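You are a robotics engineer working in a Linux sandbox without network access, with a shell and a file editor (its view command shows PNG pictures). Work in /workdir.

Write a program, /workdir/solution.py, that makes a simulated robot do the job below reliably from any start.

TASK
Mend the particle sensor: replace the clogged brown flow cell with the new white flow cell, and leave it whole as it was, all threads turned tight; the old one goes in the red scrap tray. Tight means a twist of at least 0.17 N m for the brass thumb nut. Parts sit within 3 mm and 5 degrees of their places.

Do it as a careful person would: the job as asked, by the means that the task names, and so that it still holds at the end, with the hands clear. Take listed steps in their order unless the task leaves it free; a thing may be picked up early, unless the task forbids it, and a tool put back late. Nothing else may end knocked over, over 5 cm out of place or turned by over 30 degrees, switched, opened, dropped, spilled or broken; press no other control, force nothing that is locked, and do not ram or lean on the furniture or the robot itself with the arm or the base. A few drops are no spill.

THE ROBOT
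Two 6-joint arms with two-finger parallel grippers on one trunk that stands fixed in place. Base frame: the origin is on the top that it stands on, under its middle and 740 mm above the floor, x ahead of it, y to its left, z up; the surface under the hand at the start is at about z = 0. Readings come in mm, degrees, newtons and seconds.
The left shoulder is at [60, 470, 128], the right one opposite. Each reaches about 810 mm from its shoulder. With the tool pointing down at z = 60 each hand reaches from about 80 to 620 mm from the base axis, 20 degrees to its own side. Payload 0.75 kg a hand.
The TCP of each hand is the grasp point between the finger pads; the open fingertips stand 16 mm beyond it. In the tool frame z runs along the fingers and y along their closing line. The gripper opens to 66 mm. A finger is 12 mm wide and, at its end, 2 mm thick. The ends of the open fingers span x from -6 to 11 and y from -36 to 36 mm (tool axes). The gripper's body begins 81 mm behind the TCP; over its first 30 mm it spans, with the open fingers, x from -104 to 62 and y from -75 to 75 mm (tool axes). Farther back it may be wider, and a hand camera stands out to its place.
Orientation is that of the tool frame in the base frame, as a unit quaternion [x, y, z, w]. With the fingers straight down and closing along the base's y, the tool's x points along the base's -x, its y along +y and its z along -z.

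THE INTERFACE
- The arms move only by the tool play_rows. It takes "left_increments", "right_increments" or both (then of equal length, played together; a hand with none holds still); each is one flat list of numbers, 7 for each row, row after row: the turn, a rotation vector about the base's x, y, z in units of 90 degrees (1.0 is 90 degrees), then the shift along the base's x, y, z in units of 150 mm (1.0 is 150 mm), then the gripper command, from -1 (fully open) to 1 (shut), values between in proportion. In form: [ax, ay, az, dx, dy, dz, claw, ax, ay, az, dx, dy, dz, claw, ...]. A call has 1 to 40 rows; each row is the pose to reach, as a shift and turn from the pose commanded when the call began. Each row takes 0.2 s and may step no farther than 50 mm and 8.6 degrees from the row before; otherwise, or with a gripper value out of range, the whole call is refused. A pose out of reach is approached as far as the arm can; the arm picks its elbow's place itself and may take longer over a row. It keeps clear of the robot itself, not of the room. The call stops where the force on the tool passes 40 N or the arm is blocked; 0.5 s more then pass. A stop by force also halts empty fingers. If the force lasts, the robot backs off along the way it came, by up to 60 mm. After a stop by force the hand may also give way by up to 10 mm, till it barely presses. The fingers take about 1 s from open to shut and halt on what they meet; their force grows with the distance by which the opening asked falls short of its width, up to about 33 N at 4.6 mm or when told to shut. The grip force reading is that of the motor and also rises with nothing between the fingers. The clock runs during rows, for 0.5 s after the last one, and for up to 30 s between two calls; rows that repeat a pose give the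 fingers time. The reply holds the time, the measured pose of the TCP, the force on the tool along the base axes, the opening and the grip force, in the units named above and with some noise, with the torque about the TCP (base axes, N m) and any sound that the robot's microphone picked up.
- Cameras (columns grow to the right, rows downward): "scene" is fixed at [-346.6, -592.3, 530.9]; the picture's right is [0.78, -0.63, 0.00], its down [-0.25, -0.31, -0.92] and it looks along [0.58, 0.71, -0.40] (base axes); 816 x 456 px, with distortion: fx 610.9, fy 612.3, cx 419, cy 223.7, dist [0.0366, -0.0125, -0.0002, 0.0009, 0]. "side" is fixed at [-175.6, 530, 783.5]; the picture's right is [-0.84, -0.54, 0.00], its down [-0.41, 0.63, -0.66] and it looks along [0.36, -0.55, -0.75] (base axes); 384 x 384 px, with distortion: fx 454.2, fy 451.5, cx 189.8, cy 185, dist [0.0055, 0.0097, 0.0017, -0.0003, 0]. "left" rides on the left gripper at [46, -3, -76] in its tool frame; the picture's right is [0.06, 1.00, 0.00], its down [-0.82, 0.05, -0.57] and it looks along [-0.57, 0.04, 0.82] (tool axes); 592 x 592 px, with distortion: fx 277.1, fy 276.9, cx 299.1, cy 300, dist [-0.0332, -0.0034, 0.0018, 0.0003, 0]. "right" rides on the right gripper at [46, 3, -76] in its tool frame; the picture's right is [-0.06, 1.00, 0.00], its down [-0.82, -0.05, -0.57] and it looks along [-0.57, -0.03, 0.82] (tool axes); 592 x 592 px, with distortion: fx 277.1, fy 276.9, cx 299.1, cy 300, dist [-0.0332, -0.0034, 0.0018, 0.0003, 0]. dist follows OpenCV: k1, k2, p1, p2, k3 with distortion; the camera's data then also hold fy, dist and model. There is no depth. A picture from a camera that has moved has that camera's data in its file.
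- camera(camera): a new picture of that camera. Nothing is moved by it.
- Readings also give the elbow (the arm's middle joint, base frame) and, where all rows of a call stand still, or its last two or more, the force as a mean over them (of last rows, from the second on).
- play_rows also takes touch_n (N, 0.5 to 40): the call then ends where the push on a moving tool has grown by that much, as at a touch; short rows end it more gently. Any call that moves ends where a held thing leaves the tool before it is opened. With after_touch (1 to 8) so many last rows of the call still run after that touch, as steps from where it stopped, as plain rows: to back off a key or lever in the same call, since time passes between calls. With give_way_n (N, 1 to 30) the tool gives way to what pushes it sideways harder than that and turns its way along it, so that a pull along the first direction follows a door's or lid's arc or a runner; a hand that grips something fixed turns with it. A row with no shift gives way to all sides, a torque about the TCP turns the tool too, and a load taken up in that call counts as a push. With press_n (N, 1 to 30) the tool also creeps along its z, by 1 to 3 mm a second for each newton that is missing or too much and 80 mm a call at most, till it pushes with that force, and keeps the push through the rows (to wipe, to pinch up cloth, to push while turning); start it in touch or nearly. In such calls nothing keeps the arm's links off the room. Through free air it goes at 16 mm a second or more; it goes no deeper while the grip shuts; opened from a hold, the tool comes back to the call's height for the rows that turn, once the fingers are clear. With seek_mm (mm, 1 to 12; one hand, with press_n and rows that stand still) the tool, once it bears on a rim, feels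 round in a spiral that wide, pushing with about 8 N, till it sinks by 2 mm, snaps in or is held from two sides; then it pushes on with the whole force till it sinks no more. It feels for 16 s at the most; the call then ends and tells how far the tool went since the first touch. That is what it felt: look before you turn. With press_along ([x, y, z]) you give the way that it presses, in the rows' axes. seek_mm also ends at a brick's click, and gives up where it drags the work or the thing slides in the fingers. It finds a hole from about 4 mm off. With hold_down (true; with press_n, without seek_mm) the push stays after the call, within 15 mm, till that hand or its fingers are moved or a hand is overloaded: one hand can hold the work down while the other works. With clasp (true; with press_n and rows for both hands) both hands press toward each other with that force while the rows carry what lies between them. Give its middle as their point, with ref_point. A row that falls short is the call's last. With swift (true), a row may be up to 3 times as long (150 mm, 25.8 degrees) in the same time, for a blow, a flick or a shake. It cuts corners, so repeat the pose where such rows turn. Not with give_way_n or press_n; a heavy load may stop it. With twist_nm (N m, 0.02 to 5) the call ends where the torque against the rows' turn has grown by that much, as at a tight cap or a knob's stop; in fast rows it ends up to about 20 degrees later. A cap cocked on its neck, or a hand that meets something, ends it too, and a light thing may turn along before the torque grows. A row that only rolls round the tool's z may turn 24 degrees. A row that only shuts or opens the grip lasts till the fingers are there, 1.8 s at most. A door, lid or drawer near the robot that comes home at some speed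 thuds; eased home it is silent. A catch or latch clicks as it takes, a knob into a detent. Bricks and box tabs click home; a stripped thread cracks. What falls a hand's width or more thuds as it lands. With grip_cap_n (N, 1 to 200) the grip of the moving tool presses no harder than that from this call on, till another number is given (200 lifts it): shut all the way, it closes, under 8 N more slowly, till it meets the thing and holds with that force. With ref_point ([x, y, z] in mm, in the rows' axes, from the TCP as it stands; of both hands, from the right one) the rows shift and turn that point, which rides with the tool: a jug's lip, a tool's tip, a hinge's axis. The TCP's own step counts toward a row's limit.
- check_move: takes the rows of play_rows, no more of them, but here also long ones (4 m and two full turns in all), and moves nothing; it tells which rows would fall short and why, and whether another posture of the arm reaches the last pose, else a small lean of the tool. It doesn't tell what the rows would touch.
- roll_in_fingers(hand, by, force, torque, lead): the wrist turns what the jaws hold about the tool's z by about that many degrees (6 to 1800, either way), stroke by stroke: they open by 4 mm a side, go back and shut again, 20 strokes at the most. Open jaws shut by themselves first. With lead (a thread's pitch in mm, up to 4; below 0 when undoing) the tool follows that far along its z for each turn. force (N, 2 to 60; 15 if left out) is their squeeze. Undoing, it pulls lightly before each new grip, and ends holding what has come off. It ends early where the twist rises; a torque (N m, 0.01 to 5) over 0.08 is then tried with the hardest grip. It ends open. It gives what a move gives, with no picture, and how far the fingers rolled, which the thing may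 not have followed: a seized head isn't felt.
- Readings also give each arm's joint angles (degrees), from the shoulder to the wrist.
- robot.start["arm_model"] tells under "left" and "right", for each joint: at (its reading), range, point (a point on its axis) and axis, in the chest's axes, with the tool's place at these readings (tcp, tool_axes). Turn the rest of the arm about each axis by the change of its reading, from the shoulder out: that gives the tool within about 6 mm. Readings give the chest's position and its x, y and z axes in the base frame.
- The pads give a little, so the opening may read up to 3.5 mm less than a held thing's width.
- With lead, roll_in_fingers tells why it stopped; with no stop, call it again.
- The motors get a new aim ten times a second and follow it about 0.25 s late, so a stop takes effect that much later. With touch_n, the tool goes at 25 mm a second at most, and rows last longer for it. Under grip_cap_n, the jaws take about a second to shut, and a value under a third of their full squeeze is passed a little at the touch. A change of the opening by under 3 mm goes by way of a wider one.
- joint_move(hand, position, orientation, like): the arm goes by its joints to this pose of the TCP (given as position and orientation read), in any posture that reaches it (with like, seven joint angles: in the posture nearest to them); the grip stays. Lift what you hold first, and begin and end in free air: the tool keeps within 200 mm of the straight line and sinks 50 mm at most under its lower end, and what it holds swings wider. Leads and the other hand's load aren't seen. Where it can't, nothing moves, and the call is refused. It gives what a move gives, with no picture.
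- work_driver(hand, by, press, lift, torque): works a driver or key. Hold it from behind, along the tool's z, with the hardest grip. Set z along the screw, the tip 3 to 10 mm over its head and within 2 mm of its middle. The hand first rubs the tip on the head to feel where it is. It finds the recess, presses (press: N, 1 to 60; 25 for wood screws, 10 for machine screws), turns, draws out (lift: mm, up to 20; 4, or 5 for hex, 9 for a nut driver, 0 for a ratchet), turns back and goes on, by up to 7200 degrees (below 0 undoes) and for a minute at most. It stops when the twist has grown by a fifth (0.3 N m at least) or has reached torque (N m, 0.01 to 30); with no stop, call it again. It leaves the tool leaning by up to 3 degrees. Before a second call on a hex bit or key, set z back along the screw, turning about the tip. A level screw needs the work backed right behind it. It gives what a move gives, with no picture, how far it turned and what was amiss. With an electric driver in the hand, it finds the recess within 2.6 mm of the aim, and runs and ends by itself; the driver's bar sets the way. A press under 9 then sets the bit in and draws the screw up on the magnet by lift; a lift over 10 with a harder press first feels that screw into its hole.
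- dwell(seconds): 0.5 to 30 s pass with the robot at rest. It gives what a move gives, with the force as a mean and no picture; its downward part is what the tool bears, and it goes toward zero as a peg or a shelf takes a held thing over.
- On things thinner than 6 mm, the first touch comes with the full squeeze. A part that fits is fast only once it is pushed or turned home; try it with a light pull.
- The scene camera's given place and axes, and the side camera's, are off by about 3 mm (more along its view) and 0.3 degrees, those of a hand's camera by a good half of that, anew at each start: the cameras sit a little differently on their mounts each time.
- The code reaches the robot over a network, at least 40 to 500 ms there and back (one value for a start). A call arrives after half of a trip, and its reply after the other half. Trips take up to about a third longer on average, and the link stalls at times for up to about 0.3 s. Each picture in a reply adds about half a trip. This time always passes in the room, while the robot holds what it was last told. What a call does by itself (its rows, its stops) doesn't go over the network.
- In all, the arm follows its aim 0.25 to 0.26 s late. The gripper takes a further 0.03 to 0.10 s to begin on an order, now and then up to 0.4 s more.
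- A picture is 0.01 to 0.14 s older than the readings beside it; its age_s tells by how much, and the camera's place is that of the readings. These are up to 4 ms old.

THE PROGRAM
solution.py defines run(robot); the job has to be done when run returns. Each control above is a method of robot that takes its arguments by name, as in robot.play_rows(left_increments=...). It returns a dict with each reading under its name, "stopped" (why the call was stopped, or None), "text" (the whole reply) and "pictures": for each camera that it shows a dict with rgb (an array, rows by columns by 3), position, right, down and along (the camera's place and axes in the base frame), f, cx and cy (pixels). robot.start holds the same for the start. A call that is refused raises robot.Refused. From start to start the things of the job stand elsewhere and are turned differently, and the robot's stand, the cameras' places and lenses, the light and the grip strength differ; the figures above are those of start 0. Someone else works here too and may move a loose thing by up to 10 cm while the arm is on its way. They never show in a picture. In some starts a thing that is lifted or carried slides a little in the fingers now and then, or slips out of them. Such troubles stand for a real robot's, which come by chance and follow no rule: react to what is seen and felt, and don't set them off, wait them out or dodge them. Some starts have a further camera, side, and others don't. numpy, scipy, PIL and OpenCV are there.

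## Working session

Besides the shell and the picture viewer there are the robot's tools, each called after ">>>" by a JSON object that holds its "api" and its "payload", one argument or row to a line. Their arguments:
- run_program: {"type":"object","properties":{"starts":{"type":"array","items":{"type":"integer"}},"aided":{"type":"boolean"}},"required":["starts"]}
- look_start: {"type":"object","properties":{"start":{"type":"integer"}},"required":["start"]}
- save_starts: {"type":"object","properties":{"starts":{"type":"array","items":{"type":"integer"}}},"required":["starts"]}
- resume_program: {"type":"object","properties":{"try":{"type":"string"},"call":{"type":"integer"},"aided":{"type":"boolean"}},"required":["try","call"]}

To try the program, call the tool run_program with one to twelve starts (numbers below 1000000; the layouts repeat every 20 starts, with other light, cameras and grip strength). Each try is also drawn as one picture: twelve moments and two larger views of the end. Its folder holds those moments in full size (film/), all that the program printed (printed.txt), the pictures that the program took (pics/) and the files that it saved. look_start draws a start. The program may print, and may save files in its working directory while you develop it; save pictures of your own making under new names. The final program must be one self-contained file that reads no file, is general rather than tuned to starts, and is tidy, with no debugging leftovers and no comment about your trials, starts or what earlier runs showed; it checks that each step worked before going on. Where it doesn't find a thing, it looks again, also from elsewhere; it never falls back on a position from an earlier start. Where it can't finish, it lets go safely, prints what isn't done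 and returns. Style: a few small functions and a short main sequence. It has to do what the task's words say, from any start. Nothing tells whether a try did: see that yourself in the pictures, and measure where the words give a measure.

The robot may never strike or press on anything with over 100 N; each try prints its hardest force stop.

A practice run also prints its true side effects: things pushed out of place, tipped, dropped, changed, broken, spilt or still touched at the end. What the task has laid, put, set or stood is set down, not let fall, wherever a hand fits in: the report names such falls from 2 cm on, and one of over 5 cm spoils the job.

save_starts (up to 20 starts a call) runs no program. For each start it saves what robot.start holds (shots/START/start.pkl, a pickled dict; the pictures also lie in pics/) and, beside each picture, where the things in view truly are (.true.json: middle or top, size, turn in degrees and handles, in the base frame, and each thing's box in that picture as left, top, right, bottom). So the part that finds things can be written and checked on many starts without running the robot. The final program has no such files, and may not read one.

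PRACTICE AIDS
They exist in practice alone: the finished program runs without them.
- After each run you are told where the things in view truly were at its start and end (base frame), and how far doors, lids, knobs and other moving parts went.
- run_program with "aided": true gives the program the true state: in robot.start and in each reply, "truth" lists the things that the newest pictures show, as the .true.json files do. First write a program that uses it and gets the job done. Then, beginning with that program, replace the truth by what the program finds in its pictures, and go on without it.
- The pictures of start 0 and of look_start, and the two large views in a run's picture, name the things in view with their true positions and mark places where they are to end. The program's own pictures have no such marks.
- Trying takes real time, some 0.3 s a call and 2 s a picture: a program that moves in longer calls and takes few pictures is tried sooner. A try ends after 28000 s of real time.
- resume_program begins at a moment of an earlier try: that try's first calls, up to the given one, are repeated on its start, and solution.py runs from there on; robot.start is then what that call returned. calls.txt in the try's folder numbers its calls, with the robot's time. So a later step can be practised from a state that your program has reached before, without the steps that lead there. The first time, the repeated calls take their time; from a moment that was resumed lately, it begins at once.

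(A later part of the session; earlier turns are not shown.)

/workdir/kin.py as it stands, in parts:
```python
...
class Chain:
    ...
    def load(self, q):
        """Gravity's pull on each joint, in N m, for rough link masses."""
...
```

```bash
cd /workdir; ls; cat vis.py; cat kin.py
```

```text
__pycache__
dev.py
exp0.py
kin.py
mont.py
pics
runs
shots
solution.py
start0
t1.py
t2.py
t3.py
t4.py
t5.py
v
vis.py
import numpy as np
import cv2
from scipy.spatial.transform import Rotation as Rot


def frame(p=(0, 0, 0), turn=(0, 0, 0)):
    """4x4 pose from a position (mm) and a rotation vector (degrees)."""
    T = np.eye(4)
    T[:3, :3] = Rot.from_rotvec(turn, degrees=True).as_matrix()
    T[:3, 3] = p
    return T


def inv(T):
    U = np.eye(4)
    U[:3, :3] = T[:3, :3].T
    U[:3, 3] = -U[:3, :3] @ T[:3, 3]
    return U


def apply(T, X):
    return np.asarray(X, float) @ T[:3, :3].T + T[:3, 3]


def nudged(T, d):
    """T shifted by d[:3] and turned by d[3:] about its own origin, in the outer axes."""
    U = frame(T[:3, 3] + d[:3], d[3:])
    U[:3, :3] = U[:3, :3] @ T[:3, :3]
    return U


def gap_between(A, B):
    """The nudge that takes pose B to pose A."""
    return np.r_[A[:3, 3] - B[:3, 3], Rot.from_matrix(A[:3, :3] @ B[:3, :3].T).as_rotvec(degrees=True)]


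class Box:
    def __init__(self, x, y, z, weight=1.0):
        self.lo, self.hi = np.array([x, y, z], float).T
        self.weight = weight

    def edges(self, eye, step):
        """Points, directions and weights of the edges that face the eye."""
        out, ends = [], (self.lo, self.hi)
        for a in range(3):
            b, c = (a + 1) % 3, (a + 2) % 3
            for i in (0, 1):
                for j in (0, 1):
                    over = [(eye[b] - ends[i][b]) * (2 * i - 1), (eye[c] - ends[j][c]) * (2 * j - 1)]
                    if max(over) <= 0:
                        continue
                    n = max(2, int((self.hi[a] - self.lo[a]) / step))
                    P = np.zeros((n, 3))
                    P[:, a] = np.linspace(self.lo[a], self.hi[a], 2 * n + 1)[1::2]
                    P[:, b], P[:, c] = ends[i][b], ends[j][c]
                    far2 = ((P - eye) ** 2).sum(1)
                    widths = [over[0] * (self.hi[c] - self.lo[c]) / far2, over[1] * (self.hi[b] - self.lo[b]) / far2]
                    thin = np.zeros(n, bool)
                    for w in widths:
                        thin |= (w > 0) & (w < 0.011)
                    crease = min(over) > 0
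                    w = np.where(thin, 0.0 if crease else 0.4, 0.6 if crease else 1.0)
                    out.append(np.c_[P, np.tile(np.eye(3)[a], (n, 1)), w * self.weight])
        return np.vstack(out) if out else np.zeros((0, 7))

    def hides(self, eye, X):
        D = X - eye
        D[np.abs(D) < 1e-9] = 1e-9
        t0, t1 = (self.lo + 0.15 - eye) / D, (self.hi - 0.15 - eye) / D
        near, far = np.minimum(t0, t1).max(1), np.maximum(t0, t1).min(1)
        return (near < far) & (near < 1) & (far > 0)


class Rod:
    """Upright cylinder; of no height, it is a ring drawn on a surface."""

    def __init__(self, x, y, radius, z, weight=1.0):
        self.c, self.r, self.z, self.weight = np.array([x, y], float), radius, z, weight

    def edges(self, eye, step):
        n = max(12, int(2 * np.pi * self.r / step))
        a = np.arange(n) * 2 * np.pi / n
        u = np.c_[np.cos(a), np.sin(a)]
        ring, along = self.c + self.r * u, np.c_[-u[:, 1], u[:, 0], np.zeros(n)]
        front = ((eye[:2] - ring) * u).sum(1) > 0
        z0, z1 = self.z
        top, foot = (z1, z0) if eye[2] > z1 else (z0, z1)
        out = [np.c_[ring, np.full(n, top), along, np.full(n, self.weight)]]
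        d = eye[:2] - self.c
        if z1 > z0 and np.hypot(*d) > self.r:
            out.append(np.c_[ring, np.full(n, foot), along, np.full(n, 0.5 * self.weight)][front])
            zs = np.arange(z0 + step / 2, z1, step)
            for side in (-1, 1):
                b = np.arctan2(d[1], d[0]) + side * np.arccos(self.r / np.hypot(*d))
                p = self.c + self.r * np.array([np.cos(b), np.sin(b)])
                out.append(np.c_[np.tile(p, (len(zs), 1)), zs, np.tile([0, 0, 1, self.weight], (len(zs), 1))])
        return np.vstack(out)

    def hides(self, eye, X):
        if self.z[1] <= self.z[0]:
            return np.zeros(len(X), bool)
        D = X - eye
        D[np.abs(D) < 1e-9] = 1e-9
        t0, t1 = (self.z[0] + 0.15 - eye[2]) / D[:, 2], (self.z[1] - 0.15 - eye[2]) / D[:, 2]
        near, far = np.clip(np.minimum(t0, t1), 0, 1), np.clip(np.maximum(t0, t1), 0, 1)
        o = eye[:2] - self.c
        t = np.clip(-(D[:, :2] @ o) / (D[:, :2] ** 2).sum(1), near, far)
        return (near < far) & (np.linalg.norm(o + t[:, None] * D[:, :2], axis=1) < self.r - 0.15)


class View:
    """A picture with its camera's pose and the pixels that the fingers leave free."""

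    def __init__(self, pic):
        self.rgb = np.asarray(pic["rgb"])
        self.img = cv2.GaussianBlur(self.rgb.astype(np.float32) ** 2 / 255, (0, 0), 0.6)
        self.f = np.array([pic["f"], pic.get("fy", pic["f"])], float)
        self.c = np.array([pic["cx"], pic["cy"]], float)
        self.dist = np.array(pic.get("dist", np.zeros(5)), float)
        self.T = frame(pic["position"])
        self.T[:3, :3] = Rot.from_matrix(np.array([pic["right"], pic["down"], pic["along"]]).T).as_matrix()
        self.free = np.ones(self.rgb.shape[:2], np.uint8)

    def project(self, X):
        Y = (np.atleast_2d(X) - self.T[:3, 3]) @ self.T[:3, :3]
        x, y = (Y[:, :2] / np.maximum(Y[:, 2:], 1e-3)).T
        k1, k2, p1, p2, k3 = self.dist
        r2 = np.minimum(x * x + y * y, 3.5)
        g = 1 + r2 * (k1 + r2 * (k2 + r2 * k3))
        xy = np.clip(x * y, -2, 2)
        uv = np.c_[x * g + 2 * p1 * xy + p2 * (r2 + 2 * np.minimum(x * x, r2)),
                   y * g + 2 * p2 * xy + p1 * (r2 + 2 * np.minimum(y * y, r2))]
        return np.clip(uv * self.f + self.c, -5e3, 5e3)

    def rays(self, uv):
        K = np.array([[self.f[0], 0, self.c[0]], [0, self.f[1], self.c[1]], [0, 0, 1]])
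        n = cv2.undistortPoints(np.array(uv, float).reshape(-1, 1, 2), K, self.dist).reshape(-1, 2)
        return np.c_[n, np.ones(len(n))] @ self.T[:3, :3].T

    def on_level(self, uv, z):
        d = self.rays(uv)
        return self.T[:3, 3] + d * ((z - self.T[2, 3]) / d[:, 2])[:, None]

    def sees(self, uv, margin=3):
        h, w = self.free.shape
        ok = (uv >= margin).all(1) & (uv[:, 0] < w - 1 - margin) & (uv[:, 1] < h - 1 - margin)
        ok[ok] = self.free[np.rint(uv[ok, 1]).astype(int), np.rint(uv[ok, 0]).astype(int)] > 0
        return ok

    def sample(self, uv):
        uv = np.asarray(uv, np.float32)
        return cv2.remap(self.img, uv[..., 0], uv[..., 1], cv2.INTER_CUBIC, borderMode=cv2.BORDER_REPLICATE)


def visible_edges(view, shape, T, others=(), pixels=4.0):
    """Edge samples (point, direction, weight; in the shape's frame) that the view can see."""
    eye = apply(inv(T), view.T[:3, 3])
    step = pixels * np.linalg.norm(eye - np.clip(eye, [-30, -30, 0], [30, 30, 60])) / view.f[0]
    E = np.vstack([s.edges(eye, step) for s in shape])
    E = E[(E[:, 6] > 0) & view.sees(view.project(apply(T, E[:, :3])))]
    for solids, U in [(shape, T), *others]:
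        back = inv(U)
        for s in solids:
            E = E[~s.hides(apply(back, view.T[:3, 3]), apply(back @ T, E[:, :3]))]
    return E


def edge_pixels(view, E, T):
    """Where the samples fall in the picture, and the normals of their edges there."""
    uv = view.project(apply(T, E[:, :3]))
    t = view.project(apply(T, E[:, :3] + 0.2 * E[:, 3:6])) - uv
    t /= np.linalg.norm(t, axis=1, keepdims=True) + 1e-9
    return uv, np.c_[-t[:, 1], t[:, 0]]


def find_edges(view, uv, normal, reach, least=5.0):
    """For each sample, the offset along its normal of the likeliest colour step, and its strength."""
    s = np.arange(-reach - 1.5, reach + 1.6, 0.5)
    along = np.c_[normal[:, 1], -normal[:, 0]]
    line = uv[:, None] + s[None, :, None] * normal[:, None]
    profile = sum(view.sample(line + k * along[:, None]) for k in (-1.2, 0, 1.2)) / 3
    g = np.linalg.norm(profile[:, 2:] - profile[:, :-2], axis=2)
    s = s[2:-2]
    a, b, c = g[:, :-2], g[:, 1:-1], g[:, 2:]
    score = np.where((b >= a) & (b > c) & (b > least), np.sqrt(b) * np.exp(-0.7 * (s / reach) ** 2), 0)
    i, k = np.arange(len(uv)), score.argmax(1)
    a, b, c = a[i, k], b[i, k], c[i, k]
    return s[k] + 0.25 * (a - c) / np.minimum(a - 2 * b + c, -1e-6), np.where(score[i, k] > 0, b, 0)


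def fit_pose(view, shape, T, spread, others=(), reaches=(6, 4, 2.5, 2), prior=None):
    """Lay the shape's edges on the picture's, from pose T on. spread: doubt about the prior (6 sigmas or a
    covariance). Gives the pose, the share of edges found, and the covariance."""
    spread = np.asarray(spread, float)
    firm = np.linalg.inv(np.diag(spread ** 2) if spread.ndim == 1 else spread)
    prior = T if prior is None else prior
    for reach in reaches:
        E = visible_edges(view, shape, T, others)
        if len(E) < 12:
            return T, 0.0, np.linalg.inv(firm)
        uv, normal = edge_pixels(view, E, T)
        off, strength = find_edges(view, uv, normal, reach)
        goal = uv + off[:, None] * normal
        trust = E[:, 6] * np.minimum(strength / 25, 1)
        J = np.stack([((view.project(apply(nudged(T, 0.01 * d), E[:, :3])) - uv) * normal).sum(1) / 0.01
                      for d in np.eye(6)], 1)
        for width in np.linspace(0.5 * reach, 0.25 * reach, 5):
            miss = ((goal - view.project(apply(T, E[:, :3]))) * normal).sum(1)
            w = trust / (1 + (miss / width) ** 2) ** 2
            H = J.T @ (J * w[:, None]) + firm
            T = nudged(T, np.linalg.solve(H, J.T @ (w * miss) + firm @ gap_between(prior, T)))
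    found = (strength > 0) & (np.abs(miss) < 1.0)
    return T, float(E[found, 6].sum() / E[:, 6].sum()), np.linalg.inv(H)


class Wire:
    """Straight edges between pairs of points; they hide nothing."""

    def __init__(self, *pairs):
        self.pairs = np.array(pairs, float)

    def edges(self, eye, step):
        out = []
        for a, b in self.pairs:
            length = np.linalg.norm(b - a)
            t = np.linspace(0, 1, 2 * max(2, int(length / step)) + 1)[1::2, None]
            out.append(np.c_[a + t * (b - a), np.tile(np.r_[(b - a) / length, 1], (len(t), 1))])
        return np.vstack(out)

    def hides(self, eye, X):
        return np.zeros(len(X), bool)


def edge_maps(view):
    """How strong an edge lies near each pixel, for eight directions of its normal."""
    if not hasattr(view, "maps"):
        gx, gy = (cv2.Sobel(view.img, cv2.CV_32F, i, 1 - i, scale=1 / 8) for i in (1, 0))
        xx, xy, yy = (gx * gx).sum(2), (gx * gy).sum(2), (gy * gy).sum(2)
        size, angle = np.sqrt(xx + yy), 0.5 * np.arctan2(2 * xy, xx - yy)
        size = np.clip((size - 3) / 12, 0, 1) * view.free
        view.maps = np.stack([cv2.GaussianBlur(size * np.cos(angle - k * np.pi / 8) ** 16, (0, 0), 1.3)
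                              for k in range(8)])
    return view.maps


def search_pose(view, shape, guesses, pixels, others=(), keep=4):
    """The best poses among the guesses, each slid across the picture by up to so many pixels."""
    maps, found = edge_maps(view), []
    h, w = maps.shape[1:]
    slide = np.arange(-pixels, pixels + 1, 2)
    for T in guesses:
        E = visible_edges(view, shape, T, others, pixels=7)
        if len(E) < 8:
            continue
        uv, normal = edge_pixels(view, E, T)
        k = np.rint(np.arctan2(normal[:, 1], normal[:, 0]) * 8 / np.pi).astype(int) % 8
        u, v = (np.clip(np.rint(uv[:, i, None]).astype(int) + slide, 0, n - 1) for i, n in ((0, w), (1, h)))
        score = np.tensordot(E[:, 6], maps[k[:, None, None], v[:, :, None], u[:, None, :]], 1) / E[:, 6].sum()
        j, i = np.unravel_index(score.argmax(), score.shape)
        found.append((score[j, i], T, uv.mean(0), np.array([slide[i], slide[j]])))
    poses = []
    for _, T, middle, shift in sorted(found, key=lambda f: -f[0])[:keep]:
        a, b = (d / np.linalg.norm(d) for d in view.rays([middle, middle + shift]))
        swing = frame(view.T[:3, 3], np.degrees(np.cross(a, b))) @ frame(-view.T[:3, 3])
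        poses.append(swing @ T)
    return poses
from vis import *
USED = [0, 1, 3, 4, 5, 6]


class Chain:
    """Kinematics of one arm, from the model that the robot hands over."""

    def __init__(self, model, chest):
        self.at = np.array(model["at"])[USED]
        self.points = np.array(model["point"])[USED] + chest
        self.axes = np.array(model["axis"])[USED]
        self.axes /= np.linalg.norm(self.axes, axis=1, keepdims=True)
        self.limits = np.array(model["range"])[USED]
        self.home = frame(np.array(model["tcp"]) + chest)
        self.home[:3, :3] = Rot.from_matrix(np.array(model["tool_axes"]).T).as_matrix()

    def solve(self, q):
        """Tool pose, Jacobian (per degree) and joint places at the angles q."""
        turns = Rot.from_rotvec(self.axes * (q - self.at)[:, None], degrees=True).as_matrix()
        T, axes, points = np.eye(4), np.zeros((6, 3)), np.zeros((6, 3))
        for i in range(6):
            axes[i], points[i] = T[:3, :3] @ self.axes[i], apply(T, self.points[i])
            step = np.eye(4)
            step[:3, :3], step[:3, 3] = turns[i], self.points[i] - turns[i] @ self.points[i]
            T = T @ step
        T = T @ self.home
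        return T, np.r_[np.radians(np.cross(axes, T[:3, 3] - points).T), axes.T], points

    def pose(self, q):
        return self.solve(q)[0]

    def angles(self, T, q):
        """Joint angles near q that give the pose T, or None."""
        for _ in range(30):
            now, J, _ = self.solve(q)
            miss = gap_between(T, now)
            if np.abs(miss).max() < 0.01:
                return q if ((q > self.limits[:, 0]) & (q < self.limits[:, 1])).all() else None
            step = np.linalg.solve(J.T @ J + 1e-4 * np.eye(6), J.T @ miss)
            q = q + step / max(1, np.abs(step).max() / 15)
        return None

    def load(self, q):
        """Gravity's pull on each joint, in N m, for rough link masses."""
        T, J, points = self.solve(q)
        weights = [(1, (points[1] + points[2]) / 2, 0.8), (2, (points[2] + points[4]) / 2, 0.7),
                   (5, apply(T, [-10, 0, -115]), 0.75)]
        out = np.zeros(6)
        for last, place, kg in weights:
            arm = np.cross(place - points[:last + 1], [0, 0, -9.81e-3 * kg])
            out[:last + 1] += (arm * J[3:, :last + 1].T).sum(1)
        return out


def read_pose(reply, hand):
    T = frame(reply[hand + "_position"])
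    T[:3, :3] = Rot.from_quat(reply[hand + "_orientation"]).as_matrix()
    return T


def read_angles(chain, reply, hand):
    """The joint readings, sharpened by the finer reading of the tool's place."""
    q = np.array(reply[hand + "_joint angles"], float)[USED]
    T, J, _ = chain.solve(q)
    w = 1 / np.array([0.1] * 3 + [0.06] * 3) ** 2
    return q + np.linalg.solve(J.T @ (J * w[:, None]) + np.eye(6) / 0.04 ** 2,
                               J.T @ (w * gap_between(read_pose(reply, hand), T)))
```

```bash
cd /workdir; cat dev.py; cat exp0.py; cat solution.py; cat t1.py; cat t5.py; cat mont.py
```

```text
import numpy as np, json, cv2, pickle
from PIL import Image
from scipy.spatial.transform import Rotation as Rot
from scipy.optimize import least_squares
np.set_printoptions(precision=2,suppress=True,linewidth=200)
def loadpic(f):
    d=json.load(open(f.replace('.png','.json')))
    d={k:(np.array(v) if isinstance(v,list) else v) for k,v in d.items()}
    d['rgb']=np.array(Image.open(f).convert('RGB'))
    return d
def campose(p):
    R=np.array([p['right'],p['down'],p['along']]).T
    u,s,v=np.linalg.svd(R); return u@v,np.array(p['position'],float)
def proj(p,R,t,X):
    Y=(np.atleast_2d(X)-t)@R
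    x=Y[:,0]/Y[:,2];y=Y[:,1]/Y[:,2];r2=x*x+y*y
    k1,k2,p1,p2,k3=p['dist']
    g=1+k1*r2+k2*r2**2+k3*r2**3
    return np.c_[p['f']*(x*g+2*p1*x*y+p2*(r2+2*x*x))+p['cx'],p['fy']*(y*g+p1*(r2+2*y*y)+2*p2*x*y)+p['cy']]
def rays(p,R,uv):
    K=np.array([[p['f'],0,p['cx']],[0,p['fy'],p['cy']],[0,0,1]])
    n=cv2.undistortPointsIter(np.array(uv,float).reshape(-1,1,2),K,np.array(p['dist'],float),None,None,(3,50,1e-9)).reshape(-1,2)
    return np.c_[n,np.ones(len(n))]@R.T
def onz(p,R,t,uv,z):
    d=rays(p,R,uv); return t+d*((z-t[2])/d[:,2])[:,None]
def pnp(p,X,uv):
    R,t=campose(p)
    f=lambda x:(proj(p,Rot.from_rotvec(x[:3],degrees=True).as_matrix()@R,t+x[3:],X)-uv).ravel()
    s=least_squares(f,np.zeros(6))
    return Rot.from_rotvec(s.x[:3],degrees=True).as_matrix()@R,t+s.x[3:],s.x,s.fun
from vis import *
def overlay(view,items,out=None,crop=None,s=3):
    im=view.rgb.copy(); x0,y0,x1,y1=crop or (0,0,im.shape[1],im.shape[0])
    im=im.copy(); im[view.free==0]=im[view.free==0]//2+np.array([60,0,60],np.uint8)
    im=cv2.resize(im[y0:y1,x0:x1],None,fx=s,fy=s,interpolation=cv2.INTER_CUBIC)
    for k,(shape,T) in enumerate(items):
        E=visible_edges(view,shape,T,[o for j,o in enumerate(items) if j!=k])
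        if not len(E): continue
        uv,n=edge_pixels(view,E,T); off,st=find_edges(view,uv,n,2)
        for p,o,t in zip(uv,off,st):
            c=(0,255,0) if t>0 and abs(o)<1 else (255,0,0)
            cv2.circle(im,tuple(np.rint(((p-[x0,y0]+.5)*s-.5)*8).astype(int).tolist()),8,c,-1,cv2.LINE_AA,3)
    if out: Image.fromarray(im).save(out)
    return im
def grid(ims,cols,out):
    h=max(i.shape[0] for i in ims);w=max(i.shape[1] for i in ims)
    W=np.zeros((h*((len(ims)+cols-1)//cols),w*min(cols,len(ims)),3),np.uint8)
    for k,i in enumerate(ims): W[(k//cols)*h:(k//cols)*h+i.shape[0],(k%cols)*w:(k%cols)*w+i.shape[1]]=i
    Image.fromarray(W).save(out)
def bbox(s):
    if isinstance(s,Box): return s.lo,s.hi
    if isinstance(s,Wire): return s.pairs[0,0],s.pairs[0,1]
    return np.r_[s.c-s.r,s.z[0]],np.r_[s.c+s.r,s.z[1]]
def bundle(views,Ts,make,d,free,reaches=(4,3,2,2),intr=False,spread=(30,30,30,8,8,8),others=None,verbose=True):
    """views with object poses Ts; make(dict)->shape"""
    d=dict(d);Ts=[T.copy() for T in Ts];T0=[T.copy() for T in Ts]
    firm=np.diag(1/np.array(spread,float)**2)
    for reach in reaches:
        S=make(d);obs=[]
        for iv,(v,T) in enumerate(zip(views,Ts)):
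            Es=[];idx=[]
            for k,s in enumerate(S):
                E=visible_edges(v,[s],T,[([o for o in S if o is not s],T)]+(others[iv] if others else []),pixels=3) if len(s.edges(apply(inv(T),v.T[:3,3]),2)) else np.zeros((0,7))
                Es.append(E);idx+=[k]*len(E)
            E=np.vstack(Es);idx=np.array(idx)
            B=np.array([bbox(s) for s in S]);sz=B[idx,1]-B[idx,0]
            fr=(E[:,:3]-B[idx,0])/np.where(np.abs(sz)>1e-9,sz,1)
            uv,n=edge_pixels(v,E,T);off,st=find_edges(v,uv,n,reach)
            obs.append((idx,fr,uv+off[:,None]*n,n,E[:,6]*np.minimum(st/25,1)))
        def res(i,T,B):
            idx,fr,g,n,w=obs[i]
            return ((g-views[i].project(apply(T,B[idx,0]+fr*(B[idx,1]-B[idx,0]))))*n).sum(1)
        for it in range(4):
            B=np.array([bbox(s) for s in make(d)]);Bs=[np.array([bbox(s) for s in make({**d,k:d[k]+.01})]) for k in free]
            m=len(free)+(5 if intr else 0);H=np.eye(m)*1e-2;b=np.zeros(m);keep=[];allr=[]
            for i,T in enumerate(Ts):
                r=res(i,T,B);w=obs[i][4]/(1+(r/(0.3*reach))**2)**2;allr.append(r)
                Jp=np.stack([(r-res(i,nudged(T,.01*e),B))/.01 for e in np.eye(6)],1)
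                Jd=[(r-res(i,T,Bk))/.01 for Bk in Bs]
                if intr:
                    v=views[i]
                    for a,e in [('f',[.1,.1]),('c',[.1,0]),('c',[0,.1]),('dist',[1e-4,0,0,0,0]),('dist',[0,1e-4,0,0,0])]:
                        o=getattr(v,a);setattr(v,a,o+e);Jd.append((r-res(i,T,B))/.1);setattr(v,a,o)
                Jd=np.stack(Jd,1)
                Ai=np.linalg.inv(Jp.T@(Jp*w[:,None])+firm);C=Jp.T@(Jd*w[:,None]);bp=Jp.T@(w*r)+firm@gap_between(T0[i],T)
                H+=Jd.T@(Jd*w[:,None])-C.T@Ai@C;b+=Jd.T@(w*r)-C.T@Ai@bp;keep.append((Ai,C,bp))
            x=np.linalg.solve(H,b)
            for k,dx in zip(free,x): d[k]+=dx
            if intr:
                for v in views: v.f=v.f+x[-5];v.c=v.c+x[-4:-2];v.dist=v.dist+np.r_[x[-2:]*1e-3,0,0,0]
            Ts=[nudged(T,Ai@(bp-C@x)) for T,(Ai,C,bp) in zip(Ts,keep)]
        r=np.concatenate(allr);ww=np.concatenate([o[4] for o in obs])
        if verbose: print('reach',reach,'med',np.median(np.abs(r[ww>.3])).round(3),{k:round(float(d[k]),2) for k in free},(views[0].f,views[0].c,views[0].dist*1e3) if intr else '')
    if verbose: print('sd',np.sqrt(np.diag(np.linalg.inv(H)))*.3)
    return d,Ts
import numpy as np, pickle, os, time
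from scipy.spatial.transform import Rotation as Rot
DOWN=Rot.from_quat([0,1,0,0])
def rows_to(dp,drot,grip,step=35.,astep=7.,hold=1):
    rv=drot.as_rotvec(degrees=True)
    n=max(1,int(np.ceil(max(np.linalg.norm(dp)/step,np.linalg.norm(rv)/astep))))
    out=[]
    for k in list(range(1,n+1))+[n]*hold:
        out+=list(rv*k/n/90)+list(np.array(dp)*k/n/150)+[grip]
    return out
class X:
    def __init__(s,robot):
        s.robot=robot; s.r=robot.start; s.log=[]; s.cmd={}; s.g={'left':-1,'right':-1}
    def jm(s,h,p,R):
        s.r=s.robot.joint_move(hand=h,position=list(map(float,p)),orientation=list(R.as_quat())); s.cmd[h]=(np.array(p,float),R)
        s.rec(h,'jm')
    def rec(s,h,tag):
        r=s.r;p,R=s.cmd[h]
        s.log.append(dict(tag=tag,h=h,cmd=(p.copy(),R.as_quat()),r={k:v for k,v in r.items() if k!='pictures'}))
        print(tag,h,np.round(p,1),'err',np.round(np.array(r[h+'_position'])-p,1),np.round((Rot.from_quat(r[h+'_orientation'])*R.inv()).as_rotvec(degrees=True),1),r[h+'_ft_force'],r[h+'_joint angles'],r[h+'_finger_gap'],r['clock'],r['stopped'])
    def go(s,h,p,R,grip=None,tag='go',**k):
        if grip is not None: s.g[h]=grip
        p0,R0=s.cmd[h]
        s.r=s.robot.play_rows(**{h+'_increments':rows_to(np.array(p)-p0,R*R0.inv(),s.g[h],**k)})
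        s.cmd[h]=(np.array(p,float),R); s.rec(h,tag)
    def pic(s,c):
        r=s.robot.camera(camera=c); s.log.append(dict(tag='pic',h=c,pic=r['pictures'][c],r={k:v for k,v in s.r.items() if k!='pictures'}))
    def save(s): pickle.dump(s.log,open('log.pkl','wb'))
def E(rx=0,ry=0,rz=0): return Rot.from_euler('zyx',[rz,ry,rx],degrees=True)*DOWN
import sys; sys.path.insert(0,'/workdir')
from exp0 import *
def run(robot):
    x=X(robot)
    x.jm('left',[250,330,290],DOWN)
    x.jm('right',[200,-300,290],DOWN)
    x.jm('left',[250,330,290],DOWN)
    for h in ['right','left']:
        sg=-1 if h=='right' else 1
        p=x.cmd[h][0]
        for g in [-1,-.5,0,.3,.6,1,-1]:
            x.go(h,p,DOWN,grip=g,hold=5); x.pic(h)
        for p,R in [([195,0,180],E()),([195,0,180],E(rz=30)),([195,0,180],E(rz=60)),([195,0,180],E(rz=30)),([195,0,180],E()),([195,0,180],E(rz=-30)),([195,0,180],E(rz=-60)),([195,0,180],E(rz=-30)),([195,0,180],E()),
                    ([195,sg*74,130],E()),([195,sg*74,220],E()),([150,sg*150,150],E()),([230,sg*150,170],E()),([195,sg*74,170],E(ry=15)),([195,sg*74,170],E(ry=-10)),([195,sg*74,170],E(rx=15)),([195,sg*74,170],E(rx=-15)),([195,sg*74,170],E()),([120,sg*100,200],E(ry=10)),([195,-sg*30,150],E()),([195,0,150],E()),([195,sg*30,150],E()),([195,0,150],E())]:
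            x.go(h,p,R,hold=2); x.pic(h)
        x.go(h,[220,sg*330,290],DOWN)
    h='right'
    p=np.array([195.,-40,160]); x.go(h,p,DOWN)
    for ax in range(3):
        for d in [1]*10+[-1]*20+[1]*10:
            p[ax]+=d; x.go(h,p,DOWN,hold=0,tag='step%d'%ax)
    for k in range(3):
        x.r=robot.dwell(seconds=2); x.rec(h,'dwell')
    x.save()
from dev import *
import time
L=pickle.load(open('runs/003_start0/log.pkl','rb'))
P=[l for l in L if l['tag']=='pic']
def tool(l):
    T=frame(l['r'][l['h']+'_position']);T[:3,:3]=Rot.from_quat(l['r'][l['h']+'_orientation']).as_matrix();return T
def mask(v,Tt,gap):
    for sg in (-1,1):
        pts=np.array([(6.6,0,18.6),(6.6,2,18.9),(19.6,19.75,-36),(30,19.75,-50.8),(30,80,-50.8),(-23.5,80,-66.7),(-23.5,9,-66.7),(-31,8,-51),(-3.5,0,18.5)])
        pts[:,1]=sg*(pts[:,1]+gap/2)
        pts=np.vstack([np.linspace(a,b,8) for a,b in zip(pts,np.roll(pts,-1,0))])
        uv=np.rint(v.project(apply(Tt,pts))).astype(np.int32)
        cv2.fillPoly(v.free,[uv],0); cv2.polylines(v.free,[uv],True,0,9)
def sensor(d):
    px,py,pz,bx,by,bz,hx,hy,hz=d
    return [Box((-px,px),(-py,py),(0,pz)),Box((-bx,bx),(-by,by),(pz,bz)),Box((-hx,hx),(-hy,hy),(bz,hz)),Rod(0,74,12.5,(hz,hz+15),0.3),Rod(0,-74,12.5,(hz,hz+15),0.3)]
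if __name__=='__main__':
  S=sensor([55,121,5,31,94,30,28,90,88]); T0=frame([195,0,0]); ims=[];res=[]
  for l in P:
    if l['r'][l['h']+'_finger_gap']<60: continue
    t=time.time()
    v=View(l['pic']); mask(v,tool(l),66)
    G=[nudged(T0,np.array([0,0,dz,0,0,a])) for dz in (-15,-7,0,7,15) for a in (-4,-2,0,2,4)]
    best=max((fit_pose(v,S,T,[30,30,30,8,8,8]) for T in search_pose(v,S,G,40)),key=lambda r:r[1])
    Tc=T0@inv(best[0])@v.T
    print(l['h'],gap_between(Tc@inv(v.T)@tool(l),tool(l)),round(best[1],2),np.sqrt(np.diag(best[2])),round(time.time()-t,2))
    v.T=Tc; res.append((l,Tc,best[1])); ims.append(overlay(v,[(S,T0)],crop=(0,0,592,340),s=1))
  grid(ims[:24],4,'v/m.png'); pickle.dump(res,open('v/res1.pkl','wb'))
from t1 import *
from kin import *
s=pickle.load(open('shots/0/start.pkl','rb'))
C={h:Chain(s['arm_model'][h],np.array([0,0,128.])) for h in ('left','right')}
S=[Box((-54,54),(-119,119),(0,8)),Box((-31.75,31.75),(-95.6,95.6),(8,30.1)),Box((-27.8,27.8),(-90,90),(30.1,88))]+[Rod(0,s*74.1,11.6,(88,102.7),0.1) for s in (-1,1)]+[Rod(0,s*74.1,3.5,(102.7,102.7),0.5) for s in (-1,1)]
X0={'left':np.array([-0.59,0.58,-1.23,-0.28,1.54,-0.77,-0.05,0.34,-0.44,0.21,1.46,-2.09,-0.04,0.13,0]),'right':np.array([-1.44,-0.59,-0.98,3.01,1.24,0,0,0.33,-0.02,1.59,-0.17,-0.58,-0.08,-0.14,0])}
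T0=frame([195,0,0]);ims=[]
for h in C:
    c=C[h]
    M0=frame([46,2.5,-75.2],[-26.8,-28.56,90.27]) if h=='right' else frame([46.3,-3.3,-76],[-28.0,-26.48,83.7])
    def pred(x,q,g):
        dq=x[:6].copy();dq[[1,2,4]]+=x[6:9]*g[[1,2,4]]
        return c.pose(q+dq),nudged(M0,x[9:15])
    O=[]
    for l in P:
        if l['h']!=h or l['r'][h+'_finger_gap']<60: continue
        q=read_angles(c,l['r'],h);g=c.load(q)
        Tt,M=pred(X0[h],q,g)
        v=View(l['pic']);v.T=Tt@M;mask(v,Tt,66)
        T,sh,cov=fit_pose(v,S,T0,[10,10,10,3,3,3],reaches=(5,3,2,2,2))
        v.T=T0@inv(T)@v.T
        A=np.eye(6); d=(v.T@inv(M))[:3,3]-T0[:3,3]; A[:3,3:]=-np.radians(np.cross(np.eye(3),d))
        O.append((q,g,v.T,sh,A@cov@A.T,v))
    def f(x,show=False):
        r=[]
        for q,g,Tc,sh,cov,_ in O:
            Tt,M=pred(x,q,g); e=gap_between(Tc@inv(M),Tt)
            r.append(e if show else np.linalg.solve(np.linalg.cholesky(cov+np.diag([.3,.3,.3,.07,.07,.07])**2),e))
        r=np.array(r)
        if show: return r
        return np.r_[r.ravel(),x[:6]/3,x[6:9]/1,x[9:12]/3,x[12:15]/.3]
    so=least_squares(f,X0[h],loss='soft_l1');print(h,so.x,'\n rms',f(so.x,True).std(0))
    for o,r in zip(O,f(so.x,True)):
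        print('   ',o[0].round(0),r,round(o[3],2),np.sqrt(np.diag(o[4])))
        if np.abs(r[3:]).max()>.6: ims.append(overlay(o[5],[(S,T0)],crop=(100,0,592,330),s=1.8))
if ims: grid(ims,2,'v/m.png')
import sys
from PIL import Image, ImageDraw
def mont(files,out,cols=3,scale=1.0,crop=None):
    ims=[Image.open(f).convert('RGB') for f in files]
    if crop: ims=[i.crop(crop) for i in ims]
    ims=[i.resize((int(i.width*scale),int(i.height*scale)),Image.LANCZOS) for i in ims]
    w=max(i.width for i in ims);h=max(i.height for i in ims)
    W=Image.new('RGB',(w*min(cols,len(ims)),h*((len(ims)+cols-1)//cols)))
    for k,i in enumerate(ims):
        ImageDraw.Draw(i).text((3,3),files[k].split('/')[-1],fill=(255,0,255))
        W.paste(i,((k%cols)*w,(k//cols)*h))
    W.save(out)
if __name__=='__main__':
    import argparse
    a=argparse.ArgumentParser();a.add_argument('f',nargs='+');a.add_argument('-o',default='/workdir/v/m.png');a.add_argument('-c',type=int,default=3);a.add_argument('-s',type=float,default=1);a.add_argument('-x',default=None)
    a=a.parse_args();mont(a.f,a.o,a.c,a.s,tuple(map(int,a.x.split(','))) if a.x else None)
```

View /workdir/start0/pics/000_scene.png

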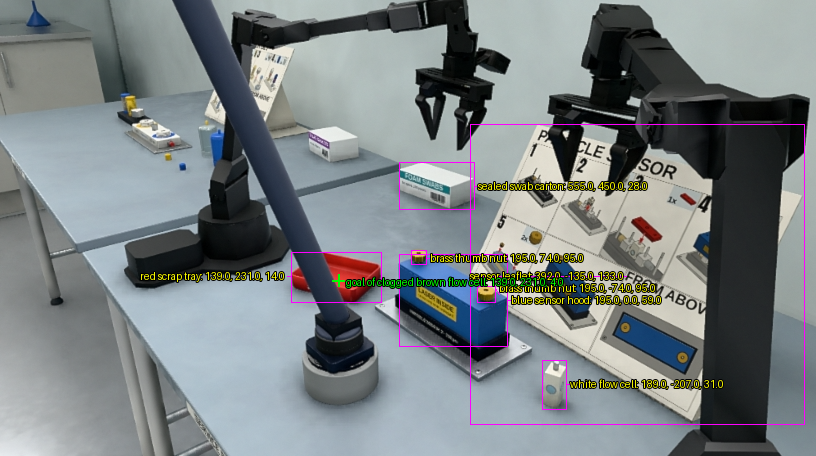

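View /workdir/start0/pics/000_right.png

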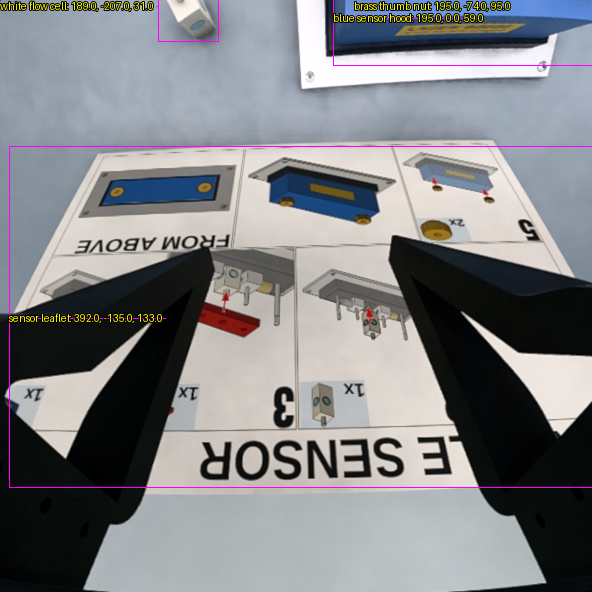

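```bash
cd /workdir; ls shots/0/pics runs/002_start0 runs/003_start0; cat shots/0/pics/000_scene.true.json; python3 -c "
import pickle
s=pickle.load(open('shots/0/start.pkl','rb'))
print(s.keys()); print(s['arm_model']); print(s['text'])"
```

```text
runs/002_start0:
calls.txt
film
film.png
log.pkl
pics
printed.txt
solution.py

runs/003_start0:
calls.txt
film
film.png
log.pkl
pics
printed.txt
solution.py

shots/0/pics:
000_left.json
000_left.png
000_left.true.json
000_right.json
000_right.png
000_right.true.json
000_scene.json
000_scene.png
000_scene.true.json
000_side.json
000_side.png
000_side.true.json
{"time_s": 0.0, "things": [{"name": "white flow cell", "centre": [189.0, -207.0, 31.0], "size": [24.0, 20.0, 62.0], "yaw": 20.0, "tilt": 0, "foot_top_z": [0.0, 62.0], "box": [542, 360, 566, 409]}, {"name": "blue sensor hood", "centre": [195.0, 0.0, 59.0], "size": [180.0, 56.0, 58.0], "yaw": -90.0, "tilt": 0, "foot_top_z": [30.0, 88.0], "box": [399, 254, 507, 346]}, {"name": "brass thumb nut", "centre": [195.0, 74.0, 95.0], "size": [25.0, 25.0, 15.0], "yaw": -90.0, "tilt": 0, "foot_top_z": [88.0, 103.0], "box": [411, 250, 426, 264]}, {"name": "brass thumb nut", "centre": [195.0, -74.0, 95.0], "size": [25.0, 25.0, 15.0], "yaw": -90.0, "tilt": 0, "foot_top_z": [88.0, 103.0], "box": [477, 286, 495, 302]}, {"name": "scrap", "top": [139.0, 231.0, 4.0], "size": [124.0, 94.0], "yaw": -64.0}, {"name": "sensor leaflet", "centre": [392.0, -135.0, 133.0], "size": [420.0, 193.0, 265.0], "yaw": -92.0, "tilt": 0, "foot_top_z": [0.0, 265.0], "box": [470, 124, 804, 424]}, {"name": "red scrap tray", "centre": [139.0, 231.0, 14.0], "size": [130.0, 100.0, 28.0], "yaw": -64.0, "tilt": 0, "foot_top_z": [0.0, 28.0], "box": [291, 252, 381, 302]}, {"name": "sealed swab carton", "centre": [555.0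, 450.0, 28.0], "size": [170.0, 80.0, 55.0], "yaw": -85.0, "tilt": 0, "foot_top_z": [0.0, 55.0], "box": [399, 162, 474, 209]}]}dict_keys(['stopped', 'text', 'clock', 'left_position', 'left_orientation', 'left_ft_force', 'left_wrist_torque', 'left_finger_gap', 'left_gripper_force', 'left_joint angles', 'left_elbow', 'right_position', 'right_orientation', 'right_ft_force', 'right_wrist_torque', 'right_finger_gap', 'right_gripper_force', 'right_joint angles', 'right_elbow', 'chest position', 'chest axes', 'pictures', 'arm_model'])
{'left': {'at': [51.05, 11.89, 0.0, 70.02, -0.04, 99.02, 50.73], 'range': [[-175.0, 175.0], [-104.0, 70.0], [0.0, 0.0], [2.0, 178.0], [-175.0, 175.0], [-105.0, 126.0], [-175.0, 175.0]], 'point': [[60.0, 470.0, -48.0], [60.0, 470.0, 0.0], [60.0, 470.0, 0.0], [135.5, 376.6, 281.3], [260.0, 222.6, 309.5], [322.2, 145.6, 323.5], [321.2, 147.0, 218.8]], 'axis': [[0.0, 0.0, -1.0], [0.7777, 0.6287, 0.0], [0.0, 0.0, 0.0], [0.7777, 0.6287, 0.0], [-0.6224, 0.77, -0.1407], [0.7776, 0.6287, 0.0006], [0.0097, -0.013, 0.9999]], 'slides': [False, False, False, False, False, False, False], 'tcp': [320.4, 148.2, 123.8], 'tool_axes': [[-1.0, 0.0046, 0.009], [0.0047, 0.9999, 0.0129], [-0.0089, 0.013, -0.9999]]}, 'right': {'at': [52.06, 17.61, 0.0, 61.74, -0.01, 101.58, 51.69], 'range': [[-175.0, 175.0], [-104.0, 70.0], [0.0, 0.0], [2.0, 178.0], [-175.0, 175.0], [-105.0, 126.0], [-175.0, 175.0]], 'point': [[60.0, -470.0, -48.0], [60.0, -470.0, 0.0], [60.0, -470.0, 0.0], [150.7, -353.6, 268.0], [271.6, -198.6, 304.9], [332.0, -121.1, 323.4], [331.0, -122.5, 218.7]], 'axis': [[0.0, 0.0, 1.0], [-0.7887, 0.6148, 0.0], [0.0, 0.0, 0.0], [-0.7887, 0.6148, 0.0], [0.6042, 0.7751, 0.1848], [-0.7886, 0.6149, -0.0002], [-0.0098, -0.0129, -0.9999]], 'slides': [False, False, False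, False, False, False, False], 'tcp': [330.1, -123.7, 123.7], 'tool_axes': [[-0.9999, -0.0055, 0.0091], [-0.0057, 0.9999, -0.0129], [-0.009, -0.0129, -0.9999]]}}
clock: 0.0
left_position: [320.4, 148.2, 251.8]
left_orientation: [0.003, 1.0, 0.006, -0.004]
left_ft_force: [-0.1, -1.0, -0.7]
left_wrist_torque: [0.01, 0.04, -0.03]
left_finger_gap: 66.0
left_gripper_force: 0.0
left_joint angles: [51.0, 11.9, 0.0, 70.0, 0.0, 99.0, 50.7]
left_elbow: [136.8, 374.7, 407.5]
right_position: [330.0, -123.7, 251.5]
right_orientation: [-0.003, 1.0, -0.006, -0.004]
right_ft_force: [-0.6, -0.4, -0.2]
right_wrist_torque: [0.0, -0.01, 0.01]
right_finger_gap: 66.0
right_gripper_force: 0.1
right_joint angles: [52.1, 17.6, 0.0, 61.7, 0.0, 101.6, 51.7]
right_elbow: [154.0, -358.0, 393.9]
chest position: [-0.1, 0.0, 127.9]
chest axes: [[1.0, 0.0, 0.0], [0.0, 1.0, 0.0], [0.0, 0.0, 1.0]]
```

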